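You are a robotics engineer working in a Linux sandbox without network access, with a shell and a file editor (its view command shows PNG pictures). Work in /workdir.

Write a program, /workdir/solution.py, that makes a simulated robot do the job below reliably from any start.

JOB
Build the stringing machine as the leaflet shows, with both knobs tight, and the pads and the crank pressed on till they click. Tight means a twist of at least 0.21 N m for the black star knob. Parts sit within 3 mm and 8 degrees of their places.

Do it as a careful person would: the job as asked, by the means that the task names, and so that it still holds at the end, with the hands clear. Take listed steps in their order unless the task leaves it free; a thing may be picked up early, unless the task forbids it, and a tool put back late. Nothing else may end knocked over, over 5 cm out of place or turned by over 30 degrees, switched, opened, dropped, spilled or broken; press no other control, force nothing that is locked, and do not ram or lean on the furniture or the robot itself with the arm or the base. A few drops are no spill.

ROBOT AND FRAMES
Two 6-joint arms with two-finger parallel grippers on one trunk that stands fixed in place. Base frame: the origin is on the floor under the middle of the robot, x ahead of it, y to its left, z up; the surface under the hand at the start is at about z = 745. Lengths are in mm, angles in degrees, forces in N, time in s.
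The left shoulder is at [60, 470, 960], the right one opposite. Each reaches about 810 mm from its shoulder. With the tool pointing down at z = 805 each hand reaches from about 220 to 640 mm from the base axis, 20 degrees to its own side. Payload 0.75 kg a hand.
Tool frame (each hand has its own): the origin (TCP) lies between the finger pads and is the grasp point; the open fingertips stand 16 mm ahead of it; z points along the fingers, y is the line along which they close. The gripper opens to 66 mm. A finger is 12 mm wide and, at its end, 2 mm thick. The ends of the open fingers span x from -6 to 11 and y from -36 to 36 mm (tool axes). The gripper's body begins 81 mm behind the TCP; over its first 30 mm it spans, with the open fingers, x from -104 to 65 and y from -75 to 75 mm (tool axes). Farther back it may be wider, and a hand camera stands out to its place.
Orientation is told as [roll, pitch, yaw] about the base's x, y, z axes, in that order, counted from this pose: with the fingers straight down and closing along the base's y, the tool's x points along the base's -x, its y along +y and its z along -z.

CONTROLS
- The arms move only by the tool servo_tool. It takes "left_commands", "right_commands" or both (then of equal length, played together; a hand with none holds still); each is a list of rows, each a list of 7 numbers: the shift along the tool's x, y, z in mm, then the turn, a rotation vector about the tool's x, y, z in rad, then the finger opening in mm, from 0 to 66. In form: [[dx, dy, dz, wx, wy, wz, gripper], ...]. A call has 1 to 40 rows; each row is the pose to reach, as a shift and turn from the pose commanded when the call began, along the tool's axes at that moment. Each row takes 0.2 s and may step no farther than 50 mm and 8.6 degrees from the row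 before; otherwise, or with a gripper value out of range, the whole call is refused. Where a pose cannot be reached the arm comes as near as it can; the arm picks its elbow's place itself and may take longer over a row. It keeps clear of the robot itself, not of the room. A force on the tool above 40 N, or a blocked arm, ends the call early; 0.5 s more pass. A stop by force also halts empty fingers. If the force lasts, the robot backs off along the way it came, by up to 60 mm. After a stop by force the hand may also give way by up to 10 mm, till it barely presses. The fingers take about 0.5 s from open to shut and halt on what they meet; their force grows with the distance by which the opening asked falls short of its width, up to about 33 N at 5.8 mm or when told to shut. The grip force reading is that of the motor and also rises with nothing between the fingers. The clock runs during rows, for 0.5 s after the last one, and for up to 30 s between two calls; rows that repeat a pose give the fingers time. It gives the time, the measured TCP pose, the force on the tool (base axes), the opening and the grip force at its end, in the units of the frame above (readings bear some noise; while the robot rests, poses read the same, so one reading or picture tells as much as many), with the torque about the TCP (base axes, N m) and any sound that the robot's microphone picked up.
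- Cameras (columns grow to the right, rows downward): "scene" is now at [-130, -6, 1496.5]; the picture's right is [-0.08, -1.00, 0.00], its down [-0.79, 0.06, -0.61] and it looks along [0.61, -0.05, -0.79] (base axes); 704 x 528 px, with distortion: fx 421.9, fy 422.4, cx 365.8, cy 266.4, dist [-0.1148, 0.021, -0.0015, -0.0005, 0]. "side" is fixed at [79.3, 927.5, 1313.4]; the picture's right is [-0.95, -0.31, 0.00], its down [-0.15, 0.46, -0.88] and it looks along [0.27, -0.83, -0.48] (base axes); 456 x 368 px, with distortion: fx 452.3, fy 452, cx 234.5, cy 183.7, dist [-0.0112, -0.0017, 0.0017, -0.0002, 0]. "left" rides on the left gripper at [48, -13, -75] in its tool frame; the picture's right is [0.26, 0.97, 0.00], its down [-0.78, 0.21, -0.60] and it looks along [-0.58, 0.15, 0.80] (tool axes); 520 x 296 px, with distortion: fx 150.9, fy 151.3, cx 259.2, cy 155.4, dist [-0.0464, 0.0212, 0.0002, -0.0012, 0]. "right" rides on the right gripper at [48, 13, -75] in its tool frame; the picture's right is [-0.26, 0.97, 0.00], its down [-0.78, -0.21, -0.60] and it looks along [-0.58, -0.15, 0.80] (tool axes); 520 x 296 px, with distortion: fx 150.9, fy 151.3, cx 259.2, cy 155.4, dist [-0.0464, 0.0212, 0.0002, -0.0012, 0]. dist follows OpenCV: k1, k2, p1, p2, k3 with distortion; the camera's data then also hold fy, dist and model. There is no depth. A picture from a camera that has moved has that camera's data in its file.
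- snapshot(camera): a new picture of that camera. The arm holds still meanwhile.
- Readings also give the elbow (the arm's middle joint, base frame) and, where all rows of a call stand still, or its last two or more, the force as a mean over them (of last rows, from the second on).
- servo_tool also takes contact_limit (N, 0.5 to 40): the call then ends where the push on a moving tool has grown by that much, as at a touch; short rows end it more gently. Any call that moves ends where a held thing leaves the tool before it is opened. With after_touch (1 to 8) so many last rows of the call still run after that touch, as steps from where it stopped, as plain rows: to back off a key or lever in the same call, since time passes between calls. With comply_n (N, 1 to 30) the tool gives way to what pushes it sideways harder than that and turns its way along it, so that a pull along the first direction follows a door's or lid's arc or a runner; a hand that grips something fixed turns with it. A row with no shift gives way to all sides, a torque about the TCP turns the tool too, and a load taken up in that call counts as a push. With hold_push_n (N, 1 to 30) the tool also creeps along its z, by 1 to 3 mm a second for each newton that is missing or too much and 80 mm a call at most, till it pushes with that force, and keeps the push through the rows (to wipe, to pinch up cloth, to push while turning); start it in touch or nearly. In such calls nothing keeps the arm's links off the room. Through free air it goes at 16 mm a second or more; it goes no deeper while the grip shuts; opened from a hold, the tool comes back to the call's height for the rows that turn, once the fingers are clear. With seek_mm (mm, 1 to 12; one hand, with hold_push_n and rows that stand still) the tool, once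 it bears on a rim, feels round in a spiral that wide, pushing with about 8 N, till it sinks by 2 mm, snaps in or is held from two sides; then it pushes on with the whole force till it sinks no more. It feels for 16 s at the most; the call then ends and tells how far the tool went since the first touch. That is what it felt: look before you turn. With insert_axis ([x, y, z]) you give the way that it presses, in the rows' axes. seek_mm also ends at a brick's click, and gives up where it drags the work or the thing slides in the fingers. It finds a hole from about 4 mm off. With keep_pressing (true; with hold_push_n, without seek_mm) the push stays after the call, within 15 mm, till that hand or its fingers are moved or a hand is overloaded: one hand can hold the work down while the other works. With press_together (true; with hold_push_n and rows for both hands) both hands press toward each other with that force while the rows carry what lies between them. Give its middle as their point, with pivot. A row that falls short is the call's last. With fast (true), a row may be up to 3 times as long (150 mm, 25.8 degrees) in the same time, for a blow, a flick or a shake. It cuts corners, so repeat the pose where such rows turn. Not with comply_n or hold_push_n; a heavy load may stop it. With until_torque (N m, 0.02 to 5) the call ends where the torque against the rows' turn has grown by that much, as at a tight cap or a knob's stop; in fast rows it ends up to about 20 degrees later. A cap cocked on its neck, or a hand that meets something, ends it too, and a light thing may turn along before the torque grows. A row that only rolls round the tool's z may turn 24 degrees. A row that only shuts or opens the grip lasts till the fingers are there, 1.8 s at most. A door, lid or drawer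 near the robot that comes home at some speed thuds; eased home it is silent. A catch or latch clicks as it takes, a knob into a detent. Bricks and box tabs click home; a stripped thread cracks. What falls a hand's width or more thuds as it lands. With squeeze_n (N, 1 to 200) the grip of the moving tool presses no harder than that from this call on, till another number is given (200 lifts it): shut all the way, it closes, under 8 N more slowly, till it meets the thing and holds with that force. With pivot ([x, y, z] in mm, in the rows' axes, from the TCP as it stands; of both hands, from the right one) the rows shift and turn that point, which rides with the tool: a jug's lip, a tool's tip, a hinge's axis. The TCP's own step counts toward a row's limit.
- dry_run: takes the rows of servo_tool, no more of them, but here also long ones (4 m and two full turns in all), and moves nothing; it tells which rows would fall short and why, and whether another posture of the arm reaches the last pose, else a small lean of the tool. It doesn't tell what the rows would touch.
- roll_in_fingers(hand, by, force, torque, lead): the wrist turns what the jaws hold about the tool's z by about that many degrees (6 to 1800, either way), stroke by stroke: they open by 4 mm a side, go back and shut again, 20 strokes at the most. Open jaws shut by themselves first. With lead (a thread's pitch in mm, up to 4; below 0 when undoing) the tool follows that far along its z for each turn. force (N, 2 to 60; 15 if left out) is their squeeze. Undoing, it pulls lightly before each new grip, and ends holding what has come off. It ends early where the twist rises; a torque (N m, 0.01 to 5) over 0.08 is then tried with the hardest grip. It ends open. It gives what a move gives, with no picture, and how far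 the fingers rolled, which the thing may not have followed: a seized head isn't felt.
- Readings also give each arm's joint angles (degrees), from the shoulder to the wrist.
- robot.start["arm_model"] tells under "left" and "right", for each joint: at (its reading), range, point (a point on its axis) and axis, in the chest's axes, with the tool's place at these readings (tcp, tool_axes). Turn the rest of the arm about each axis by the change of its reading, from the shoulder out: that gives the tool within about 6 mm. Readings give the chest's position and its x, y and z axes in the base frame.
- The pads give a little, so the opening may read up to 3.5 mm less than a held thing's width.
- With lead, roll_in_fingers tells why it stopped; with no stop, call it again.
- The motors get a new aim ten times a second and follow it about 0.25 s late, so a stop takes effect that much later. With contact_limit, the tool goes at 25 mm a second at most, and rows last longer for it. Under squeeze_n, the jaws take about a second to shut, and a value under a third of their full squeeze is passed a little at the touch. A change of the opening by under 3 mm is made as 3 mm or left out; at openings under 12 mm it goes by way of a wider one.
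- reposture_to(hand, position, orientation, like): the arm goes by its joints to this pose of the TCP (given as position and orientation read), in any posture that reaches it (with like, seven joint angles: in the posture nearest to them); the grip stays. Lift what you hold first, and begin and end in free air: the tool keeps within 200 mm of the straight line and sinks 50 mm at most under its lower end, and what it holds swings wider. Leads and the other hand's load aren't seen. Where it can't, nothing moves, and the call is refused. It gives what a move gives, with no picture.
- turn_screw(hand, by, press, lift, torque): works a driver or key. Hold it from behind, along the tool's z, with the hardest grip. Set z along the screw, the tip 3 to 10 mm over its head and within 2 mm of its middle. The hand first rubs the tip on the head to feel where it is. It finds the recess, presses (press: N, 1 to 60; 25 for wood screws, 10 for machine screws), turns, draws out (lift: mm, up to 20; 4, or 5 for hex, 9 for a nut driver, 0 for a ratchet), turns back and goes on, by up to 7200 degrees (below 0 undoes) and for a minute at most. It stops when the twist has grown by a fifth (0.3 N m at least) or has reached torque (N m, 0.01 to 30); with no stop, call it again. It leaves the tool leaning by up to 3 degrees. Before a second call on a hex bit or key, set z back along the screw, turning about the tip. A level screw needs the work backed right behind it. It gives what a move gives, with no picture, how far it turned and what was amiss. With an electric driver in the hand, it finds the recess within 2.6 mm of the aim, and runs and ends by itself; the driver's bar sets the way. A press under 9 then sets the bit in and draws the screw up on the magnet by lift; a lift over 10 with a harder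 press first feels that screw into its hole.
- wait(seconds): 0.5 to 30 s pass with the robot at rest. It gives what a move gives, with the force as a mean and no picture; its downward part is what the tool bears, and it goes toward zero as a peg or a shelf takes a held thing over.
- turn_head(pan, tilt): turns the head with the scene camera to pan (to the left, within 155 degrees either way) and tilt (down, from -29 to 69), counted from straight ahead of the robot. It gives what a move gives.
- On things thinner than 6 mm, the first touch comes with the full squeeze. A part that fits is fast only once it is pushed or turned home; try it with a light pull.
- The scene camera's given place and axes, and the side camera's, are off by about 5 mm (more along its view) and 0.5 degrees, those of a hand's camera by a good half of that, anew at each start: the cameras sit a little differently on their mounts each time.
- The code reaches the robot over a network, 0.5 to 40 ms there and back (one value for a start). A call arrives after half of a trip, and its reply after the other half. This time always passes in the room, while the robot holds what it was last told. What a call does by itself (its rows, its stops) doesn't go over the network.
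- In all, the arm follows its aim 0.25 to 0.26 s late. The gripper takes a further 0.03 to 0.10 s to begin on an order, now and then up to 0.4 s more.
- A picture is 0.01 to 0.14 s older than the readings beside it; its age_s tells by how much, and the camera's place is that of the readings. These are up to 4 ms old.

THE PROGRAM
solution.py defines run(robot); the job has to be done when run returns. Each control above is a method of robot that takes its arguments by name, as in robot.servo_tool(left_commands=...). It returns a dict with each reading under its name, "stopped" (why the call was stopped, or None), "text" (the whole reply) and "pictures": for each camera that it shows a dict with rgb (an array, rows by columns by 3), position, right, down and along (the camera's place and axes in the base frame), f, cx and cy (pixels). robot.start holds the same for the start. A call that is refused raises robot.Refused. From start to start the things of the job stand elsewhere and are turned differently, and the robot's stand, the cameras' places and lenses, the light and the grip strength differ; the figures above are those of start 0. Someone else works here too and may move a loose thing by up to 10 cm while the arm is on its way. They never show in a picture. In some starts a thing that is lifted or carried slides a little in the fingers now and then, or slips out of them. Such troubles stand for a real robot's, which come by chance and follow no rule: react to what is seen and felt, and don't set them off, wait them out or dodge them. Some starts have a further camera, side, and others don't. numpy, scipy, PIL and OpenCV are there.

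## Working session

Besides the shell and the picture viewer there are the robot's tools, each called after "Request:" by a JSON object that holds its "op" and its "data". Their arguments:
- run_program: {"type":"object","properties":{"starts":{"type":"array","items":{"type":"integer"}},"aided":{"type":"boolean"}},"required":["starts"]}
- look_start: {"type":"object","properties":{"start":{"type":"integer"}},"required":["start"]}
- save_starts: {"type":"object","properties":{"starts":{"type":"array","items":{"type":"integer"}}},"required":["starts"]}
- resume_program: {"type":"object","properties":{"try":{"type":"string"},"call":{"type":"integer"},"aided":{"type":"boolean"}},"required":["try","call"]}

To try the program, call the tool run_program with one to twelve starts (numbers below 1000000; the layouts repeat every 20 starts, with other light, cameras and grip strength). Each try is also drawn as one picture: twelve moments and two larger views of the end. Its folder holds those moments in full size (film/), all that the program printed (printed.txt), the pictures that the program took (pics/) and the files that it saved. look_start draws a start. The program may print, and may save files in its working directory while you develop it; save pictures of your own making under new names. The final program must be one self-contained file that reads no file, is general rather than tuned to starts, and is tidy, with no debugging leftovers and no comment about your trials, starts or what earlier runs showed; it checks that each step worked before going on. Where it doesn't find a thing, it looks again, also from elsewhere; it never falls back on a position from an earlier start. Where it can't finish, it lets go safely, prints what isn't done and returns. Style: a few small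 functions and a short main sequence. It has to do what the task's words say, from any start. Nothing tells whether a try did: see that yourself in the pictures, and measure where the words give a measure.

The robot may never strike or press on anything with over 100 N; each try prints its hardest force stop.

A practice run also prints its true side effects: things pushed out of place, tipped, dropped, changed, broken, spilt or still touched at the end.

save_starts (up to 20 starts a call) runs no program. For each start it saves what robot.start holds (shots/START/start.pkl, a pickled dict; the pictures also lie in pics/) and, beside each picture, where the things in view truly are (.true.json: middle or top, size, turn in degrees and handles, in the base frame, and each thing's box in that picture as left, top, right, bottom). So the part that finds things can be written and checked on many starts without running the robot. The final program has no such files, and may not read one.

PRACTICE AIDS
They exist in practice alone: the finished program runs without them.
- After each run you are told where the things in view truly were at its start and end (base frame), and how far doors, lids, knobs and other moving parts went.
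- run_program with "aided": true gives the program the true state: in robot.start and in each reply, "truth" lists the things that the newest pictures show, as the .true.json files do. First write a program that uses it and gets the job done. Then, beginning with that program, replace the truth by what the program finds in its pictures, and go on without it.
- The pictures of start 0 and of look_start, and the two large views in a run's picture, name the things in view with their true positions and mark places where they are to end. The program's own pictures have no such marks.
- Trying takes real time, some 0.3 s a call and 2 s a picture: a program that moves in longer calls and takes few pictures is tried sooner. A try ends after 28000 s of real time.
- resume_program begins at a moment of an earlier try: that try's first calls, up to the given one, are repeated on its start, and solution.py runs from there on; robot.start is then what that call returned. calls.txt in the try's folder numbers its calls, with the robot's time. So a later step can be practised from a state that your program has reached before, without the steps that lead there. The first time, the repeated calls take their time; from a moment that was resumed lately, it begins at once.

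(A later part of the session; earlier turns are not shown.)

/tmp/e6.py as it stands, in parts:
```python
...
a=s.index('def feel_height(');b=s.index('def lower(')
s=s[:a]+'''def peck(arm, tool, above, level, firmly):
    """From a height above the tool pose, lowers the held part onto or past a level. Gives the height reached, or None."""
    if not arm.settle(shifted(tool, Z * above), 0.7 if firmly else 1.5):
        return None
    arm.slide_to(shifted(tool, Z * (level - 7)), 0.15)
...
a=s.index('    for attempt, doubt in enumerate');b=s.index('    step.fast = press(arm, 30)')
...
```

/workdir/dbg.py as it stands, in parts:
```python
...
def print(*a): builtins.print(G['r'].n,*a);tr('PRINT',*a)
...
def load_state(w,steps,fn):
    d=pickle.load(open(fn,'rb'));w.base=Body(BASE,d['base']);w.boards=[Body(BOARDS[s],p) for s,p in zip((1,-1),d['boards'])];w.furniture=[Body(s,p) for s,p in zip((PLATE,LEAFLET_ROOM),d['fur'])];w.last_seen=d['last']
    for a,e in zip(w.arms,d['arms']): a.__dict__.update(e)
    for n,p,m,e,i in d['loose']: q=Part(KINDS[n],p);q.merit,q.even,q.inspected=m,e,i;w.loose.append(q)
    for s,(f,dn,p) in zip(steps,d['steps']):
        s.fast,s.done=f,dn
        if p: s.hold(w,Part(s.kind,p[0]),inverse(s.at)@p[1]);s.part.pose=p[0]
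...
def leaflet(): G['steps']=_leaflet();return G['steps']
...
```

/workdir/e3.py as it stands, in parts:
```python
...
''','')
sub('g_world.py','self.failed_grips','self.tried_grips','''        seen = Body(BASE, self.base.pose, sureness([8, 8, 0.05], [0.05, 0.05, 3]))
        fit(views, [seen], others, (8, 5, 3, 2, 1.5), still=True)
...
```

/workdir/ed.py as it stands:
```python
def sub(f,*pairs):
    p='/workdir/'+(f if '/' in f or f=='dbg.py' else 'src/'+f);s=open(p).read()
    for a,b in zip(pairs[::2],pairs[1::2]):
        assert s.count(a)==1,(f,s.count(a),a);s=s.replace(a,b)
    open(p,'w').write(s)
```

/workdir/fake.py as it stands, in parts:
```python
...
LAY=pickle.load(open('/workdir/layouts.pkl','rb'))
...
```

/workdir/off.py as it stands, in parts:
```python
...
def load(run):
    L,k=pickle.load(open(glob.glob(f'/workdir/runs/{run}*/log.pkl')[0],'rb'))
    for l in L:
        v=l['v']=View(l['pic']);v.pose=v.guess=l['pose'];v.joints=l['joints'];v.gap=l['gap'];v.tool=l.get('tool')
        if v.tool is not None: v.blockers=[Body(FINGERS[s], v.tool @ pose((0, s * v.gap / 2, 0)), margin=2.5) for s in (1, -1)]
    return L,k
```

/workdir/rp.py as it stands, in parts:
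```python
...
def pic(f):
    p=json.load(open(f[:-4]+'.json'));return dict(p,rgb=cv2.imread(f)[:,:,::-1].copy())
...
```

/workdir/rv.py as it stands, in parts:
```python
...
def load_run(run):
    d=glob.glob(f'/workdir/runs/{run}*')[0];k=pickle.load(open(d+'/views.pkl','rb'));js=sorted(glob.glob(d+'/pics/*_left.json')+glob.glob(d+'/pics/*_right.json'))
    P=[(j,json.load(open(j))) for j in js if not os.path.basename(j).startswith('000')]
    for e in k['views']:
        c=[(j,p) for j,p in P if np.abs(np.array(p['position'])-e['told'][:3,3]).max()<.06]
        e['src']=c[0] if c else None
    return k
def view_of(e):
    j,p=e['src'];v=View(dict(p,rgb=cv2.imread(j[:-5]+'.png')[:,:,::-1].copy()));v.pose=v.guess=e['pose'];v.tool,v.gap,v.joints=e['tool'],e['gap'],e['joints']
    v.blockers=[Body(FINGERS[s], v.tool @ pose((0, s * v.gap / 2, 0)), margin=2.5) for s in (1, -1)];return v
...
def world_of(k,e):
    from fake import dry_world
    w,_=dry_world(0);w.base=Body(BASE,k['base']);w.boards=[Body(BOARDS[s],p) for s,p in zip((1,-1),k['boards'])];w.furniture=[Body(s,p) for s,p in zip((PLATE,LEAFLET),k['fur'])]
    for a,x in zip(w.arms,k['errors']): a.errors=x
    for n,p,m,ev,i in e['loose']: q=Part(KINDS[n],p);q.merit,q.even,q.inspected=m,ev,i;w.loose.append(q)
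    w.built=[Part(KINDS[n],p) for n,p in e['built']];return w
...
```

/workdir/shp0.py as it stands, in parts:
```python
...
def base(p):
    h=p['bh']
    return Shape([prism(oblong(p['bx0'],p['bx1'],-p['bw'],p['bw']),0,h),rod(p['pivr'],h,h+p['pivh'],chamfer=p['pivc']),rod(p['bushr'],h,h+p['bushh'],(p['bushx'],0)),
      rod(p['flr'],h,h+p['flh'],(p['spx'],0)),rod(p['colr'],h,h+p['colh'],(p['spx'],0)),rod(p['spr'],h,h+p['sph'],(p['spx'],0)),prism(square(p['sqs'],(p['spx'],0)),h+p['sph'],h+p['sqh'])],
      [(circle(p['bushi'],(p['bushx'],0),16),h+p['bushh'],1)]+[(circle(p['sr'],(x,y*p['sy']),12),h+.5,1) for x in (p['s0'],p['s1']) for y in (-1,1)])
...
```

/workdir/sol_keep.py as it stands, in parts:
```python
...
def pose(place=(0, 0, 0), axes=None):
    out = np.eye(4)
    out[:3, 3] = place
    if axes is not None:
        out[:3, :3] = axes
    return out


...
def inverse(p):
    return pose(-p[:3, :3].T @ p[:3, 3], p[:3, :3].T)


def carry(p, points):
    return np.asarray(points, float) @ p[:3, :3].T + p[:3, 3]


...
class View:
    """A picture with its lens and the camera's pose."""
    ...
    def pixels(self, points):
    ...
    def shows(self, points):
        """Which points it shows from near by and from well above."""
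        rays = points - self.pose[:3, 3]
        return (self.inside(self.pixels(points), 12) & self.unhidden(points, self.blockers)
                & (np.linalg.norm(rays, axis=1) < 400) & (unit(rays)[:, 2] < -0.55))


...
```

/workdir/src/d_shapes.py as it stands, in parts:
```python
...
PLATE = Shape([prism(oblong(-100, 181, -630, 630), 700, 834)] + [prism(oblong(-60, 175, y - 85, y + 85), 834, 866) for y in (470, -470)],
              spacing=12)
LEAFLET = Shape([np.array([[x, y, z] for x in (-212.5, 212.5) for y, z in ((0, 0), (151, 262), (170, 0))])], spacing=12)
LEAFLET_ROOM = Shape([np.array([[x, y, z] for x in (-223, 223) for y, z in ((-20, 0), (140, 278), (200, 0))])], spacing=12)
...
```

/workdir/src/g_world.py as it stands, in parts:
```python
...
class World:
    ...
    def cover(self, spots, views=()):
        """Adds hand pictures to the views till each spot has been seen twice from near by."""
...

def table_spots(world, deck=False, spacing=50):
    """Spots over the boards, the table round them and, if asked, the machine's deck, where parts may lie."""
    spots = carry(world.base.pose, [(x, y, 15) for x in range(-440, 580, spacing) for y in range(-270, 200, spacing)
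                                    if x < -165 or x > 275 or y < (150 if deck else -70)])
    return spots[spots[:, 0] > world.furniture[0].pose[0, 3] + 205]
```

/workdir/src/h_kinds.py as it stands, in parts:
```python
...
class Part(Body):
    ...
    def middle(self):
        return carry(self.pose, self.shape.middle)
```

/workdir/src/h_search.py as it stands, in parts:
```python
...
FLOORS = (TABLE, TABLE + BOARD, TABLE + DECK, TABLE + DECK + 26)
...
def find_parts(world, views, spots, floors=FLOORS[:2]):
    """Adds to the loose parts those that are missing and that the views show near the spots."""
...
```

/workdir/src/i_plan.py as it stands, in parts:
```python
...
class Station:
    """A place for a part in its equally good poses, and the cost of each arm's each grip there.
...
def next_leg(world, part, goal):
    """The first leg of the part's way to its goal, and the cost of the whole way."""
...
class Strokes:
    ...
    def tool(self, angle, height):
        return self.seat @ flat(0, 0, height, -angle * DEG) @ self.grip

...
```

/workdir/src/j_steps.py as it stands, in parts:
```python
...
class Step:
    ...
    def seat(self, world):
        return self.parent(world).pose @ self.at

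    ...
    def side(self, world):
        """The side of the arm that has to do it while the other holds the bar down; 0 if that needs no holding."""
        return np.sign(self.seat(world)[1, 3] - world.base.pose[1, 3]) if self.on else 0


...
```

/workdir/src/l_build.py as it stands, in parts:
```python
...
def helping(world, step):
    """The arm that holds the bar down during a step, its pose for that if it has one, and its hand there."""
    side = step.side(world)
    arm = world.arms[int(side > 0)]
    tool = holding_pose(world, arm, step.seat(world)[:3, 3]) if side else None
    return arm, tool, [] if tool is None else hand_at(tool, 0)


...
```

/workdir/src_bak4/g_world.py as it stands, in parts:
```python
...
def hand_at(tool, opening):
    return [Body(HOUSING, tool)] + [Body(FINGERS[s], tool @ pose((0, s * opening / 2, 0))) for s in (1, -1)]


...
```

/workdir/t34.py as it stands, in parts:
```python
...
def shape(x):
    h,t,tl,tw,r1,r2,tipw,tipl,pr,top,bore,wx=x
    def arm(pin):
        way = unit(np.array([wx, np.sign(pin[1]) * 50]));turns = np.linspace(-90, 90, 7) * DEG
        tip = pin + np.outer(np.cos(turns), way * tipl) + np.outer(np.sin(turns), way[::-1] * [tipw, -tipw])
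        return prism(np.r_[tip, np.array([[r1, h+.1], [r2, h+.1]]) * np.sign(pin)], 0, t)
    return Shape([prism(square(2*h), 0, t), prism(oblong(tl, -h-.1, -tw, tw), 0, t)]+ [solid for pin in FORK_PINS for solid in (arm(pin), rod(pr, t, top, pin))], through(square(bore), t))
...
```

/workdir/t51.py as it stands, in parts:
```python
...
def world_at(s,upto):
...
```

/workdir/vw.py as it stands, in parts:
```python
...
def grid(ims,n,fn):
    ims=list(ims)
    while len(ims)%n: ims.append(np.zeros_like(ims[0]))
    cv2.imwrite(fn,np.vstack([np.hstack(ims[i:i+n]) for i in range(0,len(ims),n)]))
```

Request:
{"op": "run_program", "data": {"starts": [209,210,214,215,243,244]}}

```text
start 209: the program ran to its end; ended at 2516 s after 889 calls; force stops 0; side effects: none; picture: runs/064_start209/film.png
truly, at the start (base frame, mm): white bearing ring middle [460.0, 416.0, 760.0], turned 72.0 degrees; turntable bar middle [345.0, 8.0, 786.0], turned -96.0 degrees; yellow lock pin middle [414.0, 268.0, 755.0], turned 7.0 degrees; black tower middle [297.0, 464.0, 776.0], turned 99.0 degrees; support fork middle [613.0, 380.0, 765.0], turned 51.0 degrees; black tower middle [461.0, -403.0, 776.0], turned 15.0 degrees; support fork middle [569.0, -302.0, 765.0], turned -178.0 degrees; toothed wheel middle [369.0, -296.0, 759.0], turned -176.0 degrees; green string drum middle [436.0, -274.0, 771.0], turned 90.0 degrees; black star knob middle [295.0, 403.0, 765.0], turned 168.0 degrees; red side pad middle [380.0, 362.0, 764.0], turned -152.0 degrees; red side pad middle [457.0, 344.0, 764.0], turned 139.0 degrees; black star knob middle [441.0, -345.0, 765.0], turned 90.0 degrees; red side pad middle [287.0, -315.0, 764.0], turned -37.0 degrees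; red side pad middle [347.0, -466.0, 755.0], turned 92.0 degrees; winding crank middle [374.0, -379.0, 774.0], turned -90.0 degrees
truly, at the end (base frame, mm): white bearing ring middle [486.0, 75.0, 785.0], turned 46.0 degrees; turntable bar middle [487.0, 76.0, 832.0], turned -90.0 degrees; yellow lock pin middle [487.0, 15.0, 804.0], turned -75.0 degrees; black tower middle [486.0, 226.0, 827.0], turned 90.0 degrees; support fork middle [486.0, 217.0, 861.0], turned -90.0 degrees; black tower middle [487.0, -75.0, 827.0], turned -90.0 degrees; support fork middle [486.0, -65.0, 861.0], turned 90.0 degrees; toothed wheel middle [485.0, -162.0, 829.0], turned -174.0 degrees; green string drum middle [486.0, -162.0, 851.0], turned 111.0 degrees; black star knob middle [487.0, 226.0, 871.0], turned 121.0 degrees; red side pad middle [556.0, 184.0, 870.0], turned -106.0 degrees; red side pad middle [416.0, 183.0, 870.0], turned 110.0 degrees; black star knob middle [487.0, -74.0, 871.0], turned 61.0 degrees; red side pad middle [556.0, -32.0, 870.0], turned -91.0 degrees; red side pad middle [416.0, -32.0, 870.0], turned -40.0 degrees; winding crank middle [486.0, -187.0, 889.0], turned -90.0 degrees
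889 the stringing machine is built
calls 889 robot 2516 s real 1759 s MB 457

start 210: the program ran to its end; ended at 2695 s after 1089 calls; force stops 1, the hardest at 40 N; side effects: none; picture: runs/064_start210/film.png
truly, at the start (base frame, mm): white bearing ring middle [349.0, 379.0, 759.0], turned 9.0 degrees; turntable bar middle [256.0, -141.0, 786.0], turned -83.0 degrees; yellow lock pin middle [241.0, 287.0, 775.0], turned 155.0 degrees; black tower middle [417.0, 366.0, 776.0], turned -172.0 degrees; support fork middle [574.0, 233.0, 764.0], turned 95.0 degrees; black tower middle [400.0, -518.0, 776.0], turned 92.0 degrees; support fork middle [558.0, -487.0, 765.0], turned -100.0 degrees; toothed wheel middle [290.0, -384.0, 759.0], turned 92.0 degrees; green string drum middle [385.0, -380.0, 771.0], turned 92.0 degrees; black star knob middle [257.0, 340.0, 765.0], turned 179.0 degrees; red side pad middle [301.0, 152.0, 754.0], turned 2.0 degrees; red side pad middle [313.0, 293.0, 764.0], turned 111.0 degrees; black star knob middle [393.0, -451.0, 765.0], turned 92.0 degrees; red side pad middle [236.0, -385.0, 764.0], turned 34.0 degrees; red side pad middle [257.0, -544.0, 764.0], turned -135.0 degrees; winding crank middle [336.0, -495.0, 764.0], turned 84.0 degrees
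truly, at the end (base frame, mm): white bearing ring middle [436.0, -24.0, 785.0], turned 148.0 degrees; turntable bar middle [437.0, -24.0, 832.0], turned -90.0 degrees; yellow lock pin middle [437.0, -85.0, 804.0], turned -46.0 degrees; black tower middle [438.0, 126.0, 827.0], turned -178.0 degrees; support fork middle [438.0, 117.0, 861.0], turned -91.0 degrees; black tower middle [436.0, -174.0, 827.0], turned -1.0 degrees; support fork middle [436.0, -165.0, 861.0], turned 89.0 degrees; toothed wheel middle [436.0, -261.0, 829.0], turned 96.0 degrees; green string drum middle [436.0, -261.0, 851.0], turned 106.0 degrees; black star knob middle [438.0, 126.0, 871.0], turned -117.0 degrees; red side pad middle [367.0, 85.0, 870.0], turned 179.0 degrees; red side pad middle [507.0, 83.0, 870.0], turned -122.0 degrees; black star knob middle [436.0, -174.0, 871.0], turned 4.0 degrees; red side pad middle [506.0, -133.0, 870.0], turned -59.0 degrees; red side pad middle [366.0, -131.0, 870.0], turned 179.0 degrees; winding crank middle [436.0, -286.0, 889.0], turned -91.0 degrees
1089 the stringing machine is built
calls 1089 robot 2695 s real 1882 s MB 426

start 214: the program ran to its end; ended at 2899 s after 1030 calls; force stops 0; side effects: none; picture: runs/064_start214/film.png
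truly, at the start (base frame, mm): white bearing ring middle [469.0, 192.0, 760.0], turned 158.0 degrees; turntable bar middle [338.0, -109.0, 786.0], turned 100.0 degrees; yellow lock pin middle [396.0, 316.0, 775.0], turned -127.0 degrees; black tower middle [292.0, 325.0, 776.0], turned 90.0 degrees; support fork middle [626.0, 330.0, 764.0], turned -66.0 degrees; black tower middle [460.0, -561.0, 776.0], turned 33.0 degrees; support fork middle [601.0, -483.0, 765.0], turned -85.0 degrees; toothed wheel middle [333.0, -422.0, 759.0], turned 91.0 degrees; green string drum middle [428.0, -419.0, 771.0], turned 91.0 degrees; black star knob middle [465.0, 313.0, 765.0], turned -138.0 degrees; red side pad middle [407.0, 251.0, 764.0], turned -141.0 degrees; red side pad middle [302.0, 186.0, 764.0], turned 128.0 degrees; black star knob middle [449.0, -504.0, 765.0], turned -174.0 degrees; red side pad middle [394.0, -616.0, 755.0], turned -16.0 degrees; red side pad middle [279.0, -575.0, 764.0], turned 119.0 degrees; winding crank middle [337.0, -503.0, 764.0], turned -106.0 degrees
truly, at the end (base frame, mm): white bearing ring middle [487.0, -75.0, 785.0], turned 71.0 degrees; turntable bar middle [486.0, -75.0, 832.0], turned 90.0 degrees; yellow lock pin middle [486.0, -135.0, 804.0], turned 136.0 degrees; black tower middle [487.0, 75.0, 827.0], turned 180.0 degrees; support fork middle [487.0, 66.0, 861.0], turned -89.0 degrees; black tower middle [485.0, -224.0, 827.0], turned 89.0 degrees; support fork middle [485.0, -216.0, 861.0], turned 89.0 degrees; toothed wheel middle [487.0, -312.0, 829.0], turned 104.0 degrees; green string drum middle [486.0, -312.0, 851.0], turned 104.0 degrees; black star knob middle [487.0, 75.0, 871.0], turned -114.0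 degrees; red side pad middle [558.0, 34.0, 870.0], turned 86.0 degrees; red side pad middle [418.0, 32.0, 870.0], turned -170.0 degrees; black star knob middle [485.0, -225.0, 871.0], turned -178.0 degrees; red side pad middle [415.0, -182.0, 870.0], turned -19.0 degrees; red side pad middle [555.0, -184.0, 870.0], turned 78.0 degrees; winding crank middle [486.0, -337.0, 889.0], turned -90.0 degrees
366 trying again: the knob is no longer where it was
1030 the stringing machine is built
calls 1030 robot 2899 s real 2005 s MB 453

start 215: the program ran to its end; ended at 5281 s after 1843 calls; force stops 0; side effects: none; picture: runs/064_start215/film.png
truly, at the start (base frame, mm): white bearing ring middle [479.0, 376.0, 760.0], turned 138.0 degrees; turntable bar middle [330.0, 30.0, 786.0], turned -92.0 degrees; yellow lock pin middle [382.0, 450.0, 775.0], turned -72.0 degrees; black tower middle [447.0, 488.0, 776.0], turned 46.0 degrees; support fork middle [652.0, 408.0, 764.0], turned 91.0 degrees; black tower middle [469.0, -302.0, 776.0], turned -84.0 degrees; support fork middle [611.0, -250.0, 765.0], turned 66.0 degrees; toothed wheel middle [365.0, -236.0, 759.0], turned 90.0 degrees; green string drum middle [460.0, -236.0, 771.0], turned 90.0 degrees; black star knob middle [327.0, 452.0, 765.0], turned 154.0 degrees; red side pad middle [400.0, 400.0, 764.0], turned 0.0 degrees; red side pad middle [275.0, 520.0, 754.0], turned 94.0 degrees; black star knob middle [536.0, -373.0, 765.0], turned 14.0 degrees; red side pad middle [285.0, -370.0, 754.0], turned 84.0 degrees; red side pad middle [288.0, -268.0, 754.0], turned -86.0 degrees; winding crank middle [416.0, -373.0, 764.0], turned 70.0 degrees
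truly, at the end (base frame, mm): white bearing ring middle [485.0, 125.0, 785.0], turned 107.0 degrees; turntable bar middle [486.0, 125.0, 832.0], turned -89.0 degrees; yellow lock pin middle [486.0, 65.0, 804.0], turned -180.0 degrees; black tower middle [483.0, 275.0, 827.0], turned 0.0 degrees; support fork middle [747.0, 418.0, 756.0], turned 95.0 degrees; black tower middle [488.0, -24.0, 828.0], turned -178.0 degrees; support fork middle [483.0, 266.0, 861.0], turned -89.0 degrees; toothed wheel middle [365.0, -236.0, 759.0], turned 90.0 degrees; green string drum middle [460.0, -236.0, 771.0], turned 90.0 degrees; black star knob middle [327.0, 452.0, 765.0], turned 154.0 degrees; red side pad middle [400.0, 400.0, 764.0], turned 0.0 degrees; red side pad middle [275.0, 520.0, 754.0], turned 94.0 degrees; black star knob middle [536.0, -373.0, 765.0], turned 14.0 degrees; red side pad middle [285.0, -370.0, 754.0], turned 84.0 degrees; red side pad middle [288.0, -268.0, 754.0], turned -86.0 degrees; winding crank middle [416.0, -373.0, 764.0], turned 70.0 degrees
231 trying again: the fork is no longer where it was
322 trying again: the fork slipped out of the right hand
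442 trying again: the fork slipped out of the left hand
580 trying again: no fork could be taken
675 trying again: no fork could be taken
771 trying again: no fork could be taken
866 trying again: no fork could be taken
963 trying again: no fork could be taken
1058 trying again: no fork could be taken
1156 trying again: no fork could be taken
1252 trying again: no fork could be taken
1351 trying again: no fork could be taken
1445 trying again: no fork could be taken
1543 trying again: no fork could be taken
1641 trying again: no fork could be taken
1743 trying again: no fork could be taken
1841 trying again: no fork could be taken
1843 not done: fork, knob, knob, pad, pad, pad, pad, wheel, drum, crank
calls 1843 robot 5281 s real 2589 s MB 464

start 243: the program ran to its end; ended at 2854 s after 1071 calls; force stops 0; side effects: none; picture: runs/064_start243/film.png
truly, at the start (base frame, mm): white bearing ring middle [425.0, 370.0, 760.0], turned 93.0 degrees; turntable bar middle [320.0, 58.0, 786.0], turned -111.0 degrees; yellow lock pin middle [340.0, 396.0, 775.0], turned 66.0 degrees; black tower middle [391.0, 434.0, 776.0], turned 115.0 degrees; support fork middle [570.0, 454.0, 765.0], turned 15.0 degrees; black tower middle [446.0, -363.0, 776.0], turned 90.0 degrees; support fork middle [610.0, -360.0, 765.0], turned -131.0 degrees; toothed wheel middle [340.0, -252.0, 759.0], turned 41.0 degrees; green string drum middle [436.0, -224.0, 771.0], turned 90.0 degrees; black star knob middle [280.0, 476.0, 765.0], turned 12.0 degrees; red side pad middle [281.0, 354.0, 764.0], turned -11.0 degrees; red side pad middle [324.0, 467.0, 764.0], turned -7.0 degrees; black star knob middle [441.0, -295.0, 765.0], turned 90.0 degrees; red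 side pad middle [313.0, -335.0, 764.0], turned -158.0 degrees; red side pad middle [397.0, -413.0, 755.0], turned 85.0 degrees; winding crank middle [526.0, -230.0, 764.0], turned 25.0 degrees
truly, at the end (base frame, mm): white bearing ring middle [487.0, 126.0, 785.0], turned 83.0 degrees; turntable bar middle [487.0, 125.0, 832.0], turned -90.0 degrees; yellow lock pin middle [486.0, 65.0, 804.0], turned -31.0 degrees; black tower middle [487.0, 274.0, 827.0], turned 91.0 degrees; support fork middle [487.0, 266.0, 861.0], turned -90.0 degrees; black tower middle [486.0, -25.0, 827.0], turned 0.0 degrees; support fork middle [487.0, -16.0, 861.0], turned 90.0 degrees; toothed wheel middle [486.0, -112.0, 829.0], turned -63.0 degrees; green string drum middle [486.0, -111.0, 851.0], turned -125.0 degrees; black star knob middle [487.0, 275.0, 871.0], turned -58.0 degrees; red side pad middle [417.0, 232.0, 870.0], turned 45.0 degrees; red side pad middle [557.0, 233.0, 870.0], turned -42.0 degrees; black star knob middle [486.0, -25.0, 871.0], turned 0.0 degrees; red side pad middle [557.0, 17.0, 870.0], turned -39.0 degrees; red side pad middle [417.0, 17.0, 870.0], turned 54.0 degrees; winding crank middle [486.0, -136.0, 889.0], turned -90.0 degrees
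1071 the stringing machine is built
calls 1071 robot 2854 s real 2087 s MB 459

start 244: the program ran to its end; ended at 3441 s after 1326 calls; force stops 0; side effects: none; picture: runs/064_start244/film.png
truly, at the start (base frame, mm): white bearing ring middle [370.0, 141.0, 757.0], turned -6.0 degrees; turntable bar middle [442.0, -165.0, 786.0], turned 75.0 degrees; yellow lock pin middle [500.0, 289.0, 775.0], turned 88.0 degrees; black tower middle [569.0, 318.0, 776.0], turned 107.0 degrees; support fork middle [656.0, 196.0, 765.0], turned 178.0 degrees; black tower middle [523.0, -568.0, 776.0], turned 86.0 degrees; support fork middle [683.0, -527.0, 765.0], turned -120.0 degrees; toothed wheel middle [427.0, -422.0, 759.0], turned 86.0 degrees; green string drum middle [522.0, -428.0, 771.0], turned 86.0 degrees; black star knob middle [458.0, 220.0, 765.0], turned 0.0 degrees; red side pad middle [383.0, 302.0, 764.0], turned 16.0 degrees; red side pad middle [415.0, 220.0, 764.0], turned 57.0 degrees; black star knob middle [484.0, -507.0, 765.0], turned 27.0 degrees; red side pad middle [387.0, -513.0, 764.0], turned -89.0 degrees; red side pad middle [391.0, -473.0, 764.0], turned -14.0 degrees; winding crank middle [440.0, -590.0, 762.0], turned 101.0 degrees
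truly, at the end (base frame, mm): white bearing ring middle [586.0, -75.0, 785.0], turned -83.0 degrees; turntable bar middle [586.0, -75.0, 832.0], turned 91.0 degrees; yellow lock pin middle [586.0, -135.0, 804.0], turned 136.0 degrees; black tower middle [584.0, 74.0, 827.0], turned -179.0 degrees; support fork middle [584.0, 66.0, 861.0], turned -89.0 degrees; black tower middle [588.0, -225.0, 827.0], turned 91.0 degrees; support fork middle [588.0, -217.0, 861.0], turned 92.0 degrees; toothed wheel middle [586.0, -312.0, 829.0], turned 107.0 degrees; green string drum middle [587.0, -311.0, 851.0], turned 98.0 degrees; black star knob middle [584.0, 75.0, 871.0], turned 65.0 degrees; red side pad middle [654.0, 33.0, 870.0], turned 121.0 degrees; red side pad middle [514.0, 31.0, 870.0], turned 148.0 degrees; black star knob middle [588.0, -225.0, 871.0], turned 64.0 degrees; red side pad middle [516.0, -186.0, 870.0], turned -67.0 degrees; red side pad middle [656.0, -180.0, 870.0], turned -133.0 degrees; winding crank middle [586.0, -336.0, 889.0], turned -90.0 degrees
906 trying again: the pad isn't seen in its place
1236 trying again: the crank slipped out of the right hand
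1326 the stringing machine is built
calls 1326 robot 3441 s real 2138 s MB 460
```

```bash
cd /workdir; grep -v "^[0-9/]*    >" runs/064_start215/trace.txt | sed -n '/===== fork/,$p' | head -60 | cut -c1-230; echo; grep -v "^[0-9/]*    >" runs/064_start210/trace.txt | sed -n '/===== fork/,/===== knob/p' | head -40 | cut -c1-200; ls runs/064_start215/
```

```text
204/577 ===== fork
212/608 inspect fork 0.62 False [652.7 410.1 764.1] [0.1 0.  1. ] 
223/647   bear right 18.0 F[-2.8 -5.6 24.3]
225/653 take fork left False merit 0.12 lean 14 open 66 gap 66.0 [652.7 410.1 764.1]
231/669 PRINT trying again: the fork is no longer where it was
242/716 check_base moved 0.0 [15, 39]
252/743 found 4 views [] missing ['fork']
264/760 found 6 views [] missing ['fork']
284/800 found 10 views [] missing ['fork']
315/873 found 14 views [] missing ['fork']
321/894 take fork right True merit 0.66 lean 10 open 66 gap 55.2 [ 608.8 -248.   765. ]
322/897 PRINT trying again: the fork slipped out of the right hand
331/931 check_base moved 0.0 [22, 40]
339/946 found 4 views [('fork', 590, -256, 765, 0.69)] missing ['fork']
351/970 found 6 views [] missing ['fork']
382/1051 found 14 views [] missing ['fork']
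408/1120 found 12 views [] missing ['fork']
416/1152 take fork right True merit 0.69 lean 9 open 66 gap 55.2 [ 590.8 -256.6  765. ]
424/1169 put moved [-1.  -0.6  1.3]/0  bar 0.2 [322.3  39.3 745. ] [0. 0. 1.]
432/1196 inspect fork 0.69 True [312.1  43.8 756. ] [0. 0. 1.] 
441/1216 take fork left True merit 0.71 lean 0 open 66 gap 55.2 [312.4  43.9 756. ]
442/1218 PRINT trying again: the fork slipped out of the left hand
451/1244 check_base moved 0.0 [13, 39]
463/1290 found 4 views [('fork', 307, 49, 756, 0.72)] missing ['fork']
489/1366 found 11 views [] missing ['fork']
521/1450 found 14 views [] missing ['fork']
544/1512 found 11 views [] missing ['fork']
553/1534 take fork left True merit 0.73 lean 9 open 66 gap 55.2 [306.6  49.1 756. ]
561/1572   bear right 18.0 F[-2.6 -3.7 23.9]
568/1593   peck moved [ 0.2 -0.5  0.2]/0  bar 1.2 lean 10 set [ 0.4 -0.6] end [-0.7 -0.6] lv 23 -6.8
570/1596  lower True [-0.2 -0.9  1.4  0.2 -0.  -0.3] F[-2.4 -0.3  6.9]
580/1627 gauge fork 0.5 [ 0.   0.1  0.  -0.   0.  -0.2] m 0.67 
580/1627 ===== fork
580/1627 PRINT trying again: no fork could be taken
587/1654 check_base moved 0.0 [13, 39]
597/1686 found 4 views [] missing ['fork']
620/1749 found 10 views [] missing ['fork']
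642/1803 found 10 views [] missing ['fork']
675/1885 found 15 views [] missing ['fork']
675/1885 PRINT trying again: no fork could be taken
683/1928 check_base moved 0.0 [22, 39]
693/1959 found 4 views [] missing ['fork']
716/2019 found 10 views [] missing ['fork']
738/2073 found 10 views [] missing ['fork']
771/2154 found 15 views [] missing ['fork']
771/2154 PRINT trying again: no fork could be taken
779/2197 check_base moved 0.0 [22, 39]
789/2230 found 4 views [] missing ['fork']
811/2290 found 10 views [] missing ['fork']
833/2345 found 10 views [] missing ['fork']
866/2430 found 15 views [] missing ['fork']
866/2430 PRINT trying again: no fork could be taken
874/2475 check_base moved 0.0 [22, 39]
884/2508 found 4 views [] missing ['fork']
906/2568 found 10 views [] missing ['fork']
928/2623 found 10 views [] missing ['fork']
963/2721 found 16 views [] missing ['fork']
963/2721 PRINT trying again: no fork could be taken
971/2765 check_base moved 0.0 [22, 39]
981/2798 found 4 views [] missing ['fork']

258/682 ===== fork
267/719 inspect fork 0.47 False [575.7 229.8 765.1] [0.1 0.  1. ] 
274/744   bear right 18.0 F[ 0.9  0.1 28.3]
285/768 take fork left True merit 0.72 lean 4 open 66 gap 55.2 [576.  229.5 765.5]
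293/788   peck moved [ 0.1 -0.  -0.3]/1  bar -0.9 lean 10 set [-0.  -0.3] end [ 0.2 -1.2] lv 23 -7.1
295/792  lower True [ 1.  -0.5  2.9  0.   0.1 -0.1] F[13.  -9.   0.9]
305/816 gauge fork 0.9 [-0.2  0.2  0.  -0.  -0.   0.1] m 0.56 
305/816 ===== fork
310/830   bear left 18.0 F[-1.3  1.6 26.4]
318/845 take fork right True merit 0.60 lean 0 open 66 gap 55.2 [ 565.6 -490.7  765. ]
327/866   peck moved [ 0.3 -0.5  1.5]/1  bar -1.2 lean 0 set [-0.6 -0.5] end [-0.4  0.5] lv 23 -6.1
330/873   bear left 18.0 F[ 2.3 -3.5 19.7]
330/873  lower True [ 0.  -0.3  0.1  0.2 -0.3 -0. ] F[2.  0.2 2.3]
342/902 gauge fork 0.9 [-0.2  0.4  0.   0.   0.  -0.5] m 0.69 
342/902 ===== knob
calls.txt
film
film.png
pics
printed.txt
solution.py
state_112.pkl
state_138.pkl
state_172.pkl
state_204.pkl
state_580.pkl
state_71.pkl
state_91.pkl
trace.txt
views.pkl
```

View /workdir/runs/064_start215/film.png

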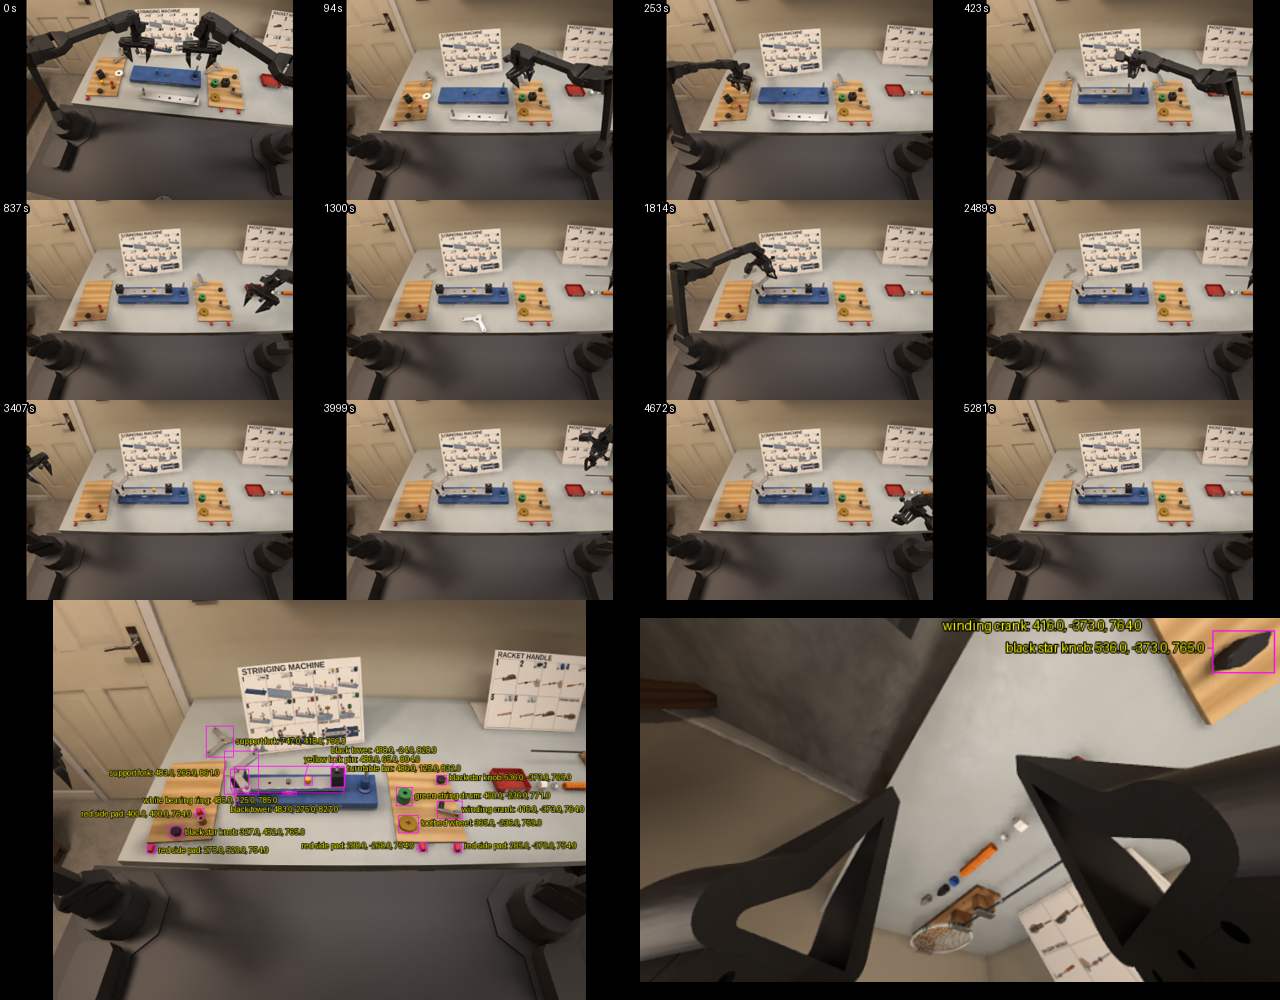

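```bash
cd /workdir && export OMP_NUM_THREADS=1 OPENBLAS_NUM_THREADS=1; cat > t57.py <<'EOF'
from rp import *
P=np.array([np.r_[carry(inverse(LAY[s][0]),t['centre'])[:2],'fork' in t['name']] for s in range(20) for t in LAY[s][2]])
print('forks',P[P[:,2]>0].min(0),P[P[:,2]>0].max(0),'others',P[P[:,2]==0].min(0),P[P[:,2]==0].max(0))
S=pickle.load(open('sc.pkl','rb'));ims=[]
for s in range(20):
    v=View(pic(S[s][0]));B=S[s][1]
    xs,ys=np.meshgrid(np.arange(-600,1000,4.),np.arange(520,-320,-4.))
    px=v.pixels(carry(B,np.c_[xs.ravel(),ys.ravel(),0*xs.ravel()])).reshape(*xs.shape,2).astype(np.float32)
    im=cv2.remap(v.rgb[:,:,::-1].copy(),px,None,cv2.INTER_LINEAR)
    cv2.rectangle(im,(int((-440+600)/4),int((520-180)/4)),(int((560+600)/4),int((520+270)/4)),(0,255,0),1)
    cv2.rectangle(im,(int((-490+600)/4),int((520-280)/4)),(int((610+600)/4),int((520+270)/4)),(0,0,255),1)
    cv2.putText(im,str(s),(4,14),0,.5,(0,255,255));ims.append(im)
grid(ims,4,'v/a.png')
EOF
python t57.py
```

```text
forks [-409.71   43.46    1.  ] [515.77 177.26   1.  ] others [-425.88 -240.14    0.  ] [550.07  54.3    0.  ]
```

View /workdir/v/a.png

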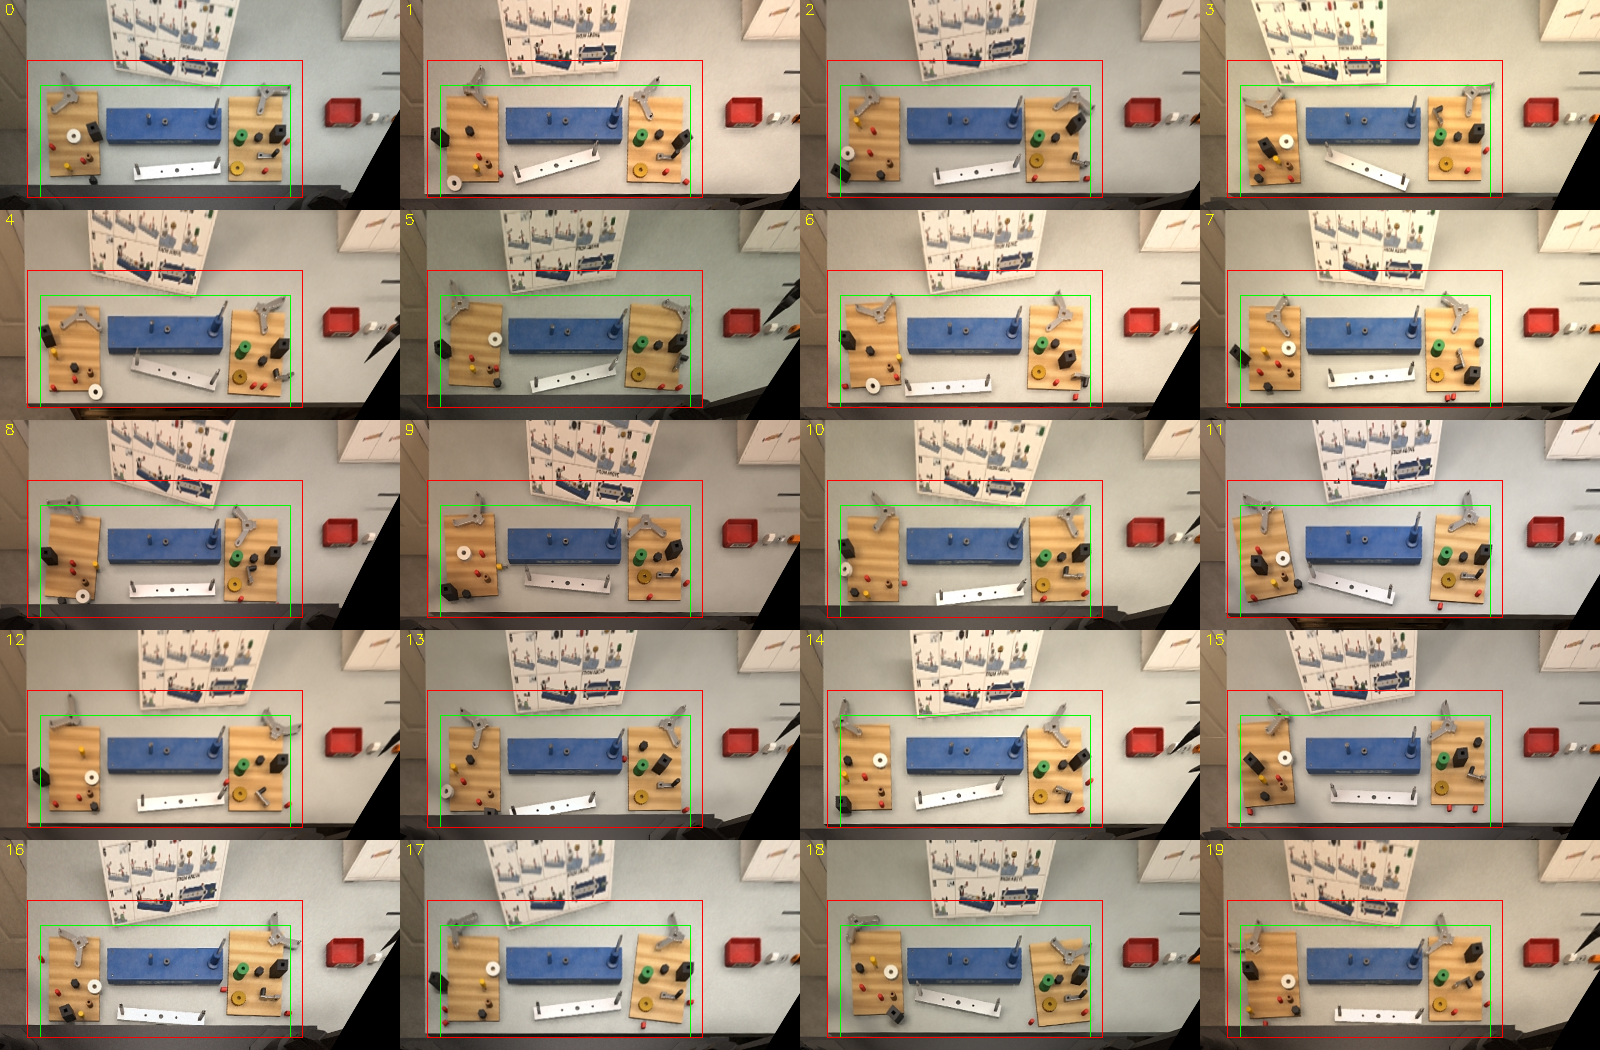

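```bash
cd /workdir && export OMP_NUM_THREADS=1 OPENBLAS_NUM_THREADS=1; python - <<'EOF'
from ed import sub
sub('g_world.py','''def table_spots(world, deck=False, spacing=50):
    """Spots over the boards, the table round them and, if asked, the machine's deck, where parts may lie."""
    spots = carry(world.base.pose, [(x, y, 15) for x in range(-440, 580, spacing) for y in range(-270, 200, spacing)
                                    if x < -165 or x > 275 or y < (150 if deck else -70)])
    return spots[spots[:, 0] > world.furniture[0].pose[0, 3] + 205]''','''def table_spots(world, wide=False, spacing=50):
    """Spots over the boards and the table round them where parts may lie; if wide, also over the deck and farther out."""
    spots = carry(world.base.pose, [(x, y, 15) for x in range(-440, 580 + 50 * wide, spacing)
                                    for y in range(-270, 200 + 100 * wide, spacing) if wide or x < -165 or x > 275 or y < -70])
    along, behind, _ = carry(inverse(world.furniture[1].pose), spots).T
    return spots[(spots[:, 0] > world.furniture[0].pose[0, 3] + 205) & ((abs(along) > 225) | (behind < -25))]''')
s=open('rv.py').read().replace('(PLATE,LEAFLET)','(PLATE,LEAFLET_ROOM)');open('rv.py','w').write(s)
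EOF
cat xh.py; sed -n 230,246p runs/064_start215/calls.txt
cat > t58.py <<'EOF'
from rv import *
k=load_run('064_start215');E=[e for e in k['views'] if 242<e['n']<=252 and e['src']];w=world_of(k,E[-1]);w.tried=[]
w.last_seen=np.array([652.7,410.1,764.1]);spots=table_spots(w,True);near=spots[np.linalg.norm((spots-w.last_seen)[:,:2],axis=1)<130]
find_parts(w,[view_of(e) for e in E],near,FLOORS);f=w.loose[-1];print(f.kind.name,f.middle(),f.merit,f.even)
steps=leaflet()
for s,p in zip(steps,w.built): s.part=p
step=steps[5];goal=Station(w,f,step.seat(w),45,False,step.side(w),helping(w,step)[2]);c,legs=next_leg(w,f,goal)
print(c,[(l[2],f.kind.grips.widths[l[3]],f.kind.grips.costs[l[3]],l[1].poses[0][:3,3].round()) for l in legs])
for ch in (near,spots[np.linalg.norm((spots-w.last_seen)[:,:2],axis=1)<260],spots[spots[:,1]>w.base.pose[1,3]],spots[spots[:,1]<=w.base.pose[1,3]]):
    t=time.time();V=w.cover(ch);print(len(ch),len(V),round(time.time()-t,1),'uncovered',np.sum(sum(v.shows(ch) for v in V)<2),'local max',np.max([carry(inverse(w.base.pose),v.tool[:3,3]) for v in V],0).round(),'min z',min(v.tool[2,3] for v in V).round())
EOF
cat > t59.py <<'EOF'
from t51 import *
for s in (3,4,11,12,13):
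    w,steps=world_at(s,9);spots=table_spots(w,True)
    for ch in (spots[spots[:,1]>w.base.pose[1,3]],spots[spots[:,1]<=w.base.pose[1,3]]):
        t=time.time();V=w.cover(ch);print(s,len(ch),len(V),round(time.time()-t,1),'uncovered',np.sum(sum(v.shows(ch) for v in V)<2),'local max',np.max([carry(inverse(w.base.pose),b.shape.corners@b.pose[:3,:3].T+b.pose[:3,3]).max(0) for v in V for b in hand_at(v.tool,66)],0).round(),'min z',min(v.tool[2,3] for v in V).round(),flush=True)
EOF
(python t58.py > o1.txt 2>&1 & timeout 60 python t59.py > o2.txt 2>&1; wait); cat o1.txt o2.txt
```

```text
RESUME=('059_start201',1175)
def survey(w):
    steps=G['steps'];load_state(w,steps,'/workdir/runs/059_start201/state_889.pkl')
    for a in w.arms: a.lose_track()
    w.loose=[p for p in w.loose if p.kind.name!='pad']
def build(w,steps):
    for step in [s for s in steps if s.kind.name=='pad'][3:]:
        w.tried=[];step.done=persist(w,advance,step)
230 668.9 s servo_tool
231 668.9 s snapshot
232 671.0 s servo_tool
233 673.0 s servo_tool
234 681.7 s servo_tool
235 688.6 s servo_tool
236 695.4 s servo_tool
237 695.5 s snapshot
238 704.1 s servo_tool
239 705.7 s servo_tool
240 714.3 s servo_tool
241 715.6 s servo_tool
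242 715.7 s snapshot
243 727.3 s servo_tool
244 728.7 s servo_tool
245 736.5 s servo_tool
246 736.5 s snapshot
fork [748.23 419.87 756.01] 0.608384376058927 True
16.478494474303375 [(0, np.float64(56.0), np.float64(0.0), array([485., 278., 850.]))]
22 5 0.8 uncovered 0 local max [-199.  201.  179.] min z 909.0
57 7 1.3 uncovered 1 local max [-58. 192. 179.] min z 924.0
100 13 2.5 uncovered 0 local max [-64. 202. 184.] min z 909.0
145 19 3.7 uncovered 0 local max [657. 204. 179.] min z 909.0
3 90 12 2.3 uncovered 0 local max [ 63. 244. 409.] min z 917.0
3 147 16 3.1 uncovered 0 local max [728. 242. 409.] min z 909.0
4 99 12 2.4 uncovered 0 local max [-63. 201. 409.] min z 876.0
4 144 16 2.9 uncovered 0 local max [697. 200. 415.] min z 883.0
11 102 13 2.6 uncovered 0 local max [  2. 204. 409.] min z 883.0
11 141 18 3.3 uncovered 0 local max [751. 187. 409.] min z 909.0
12 105 16 3.4 uncovered 0 local max [ 65. 238. 409.] min z 883.0
12 139 17 3.3 uncovered 0 local max [670. 239. 409.] min z 909.0
13 90 11 2.3 uncovered 0 local max [-52. 292. 409.] min z 917.0
13 130 14 2.8 uncovered 0 local max [670. 248. 407.] min z 909.0
```

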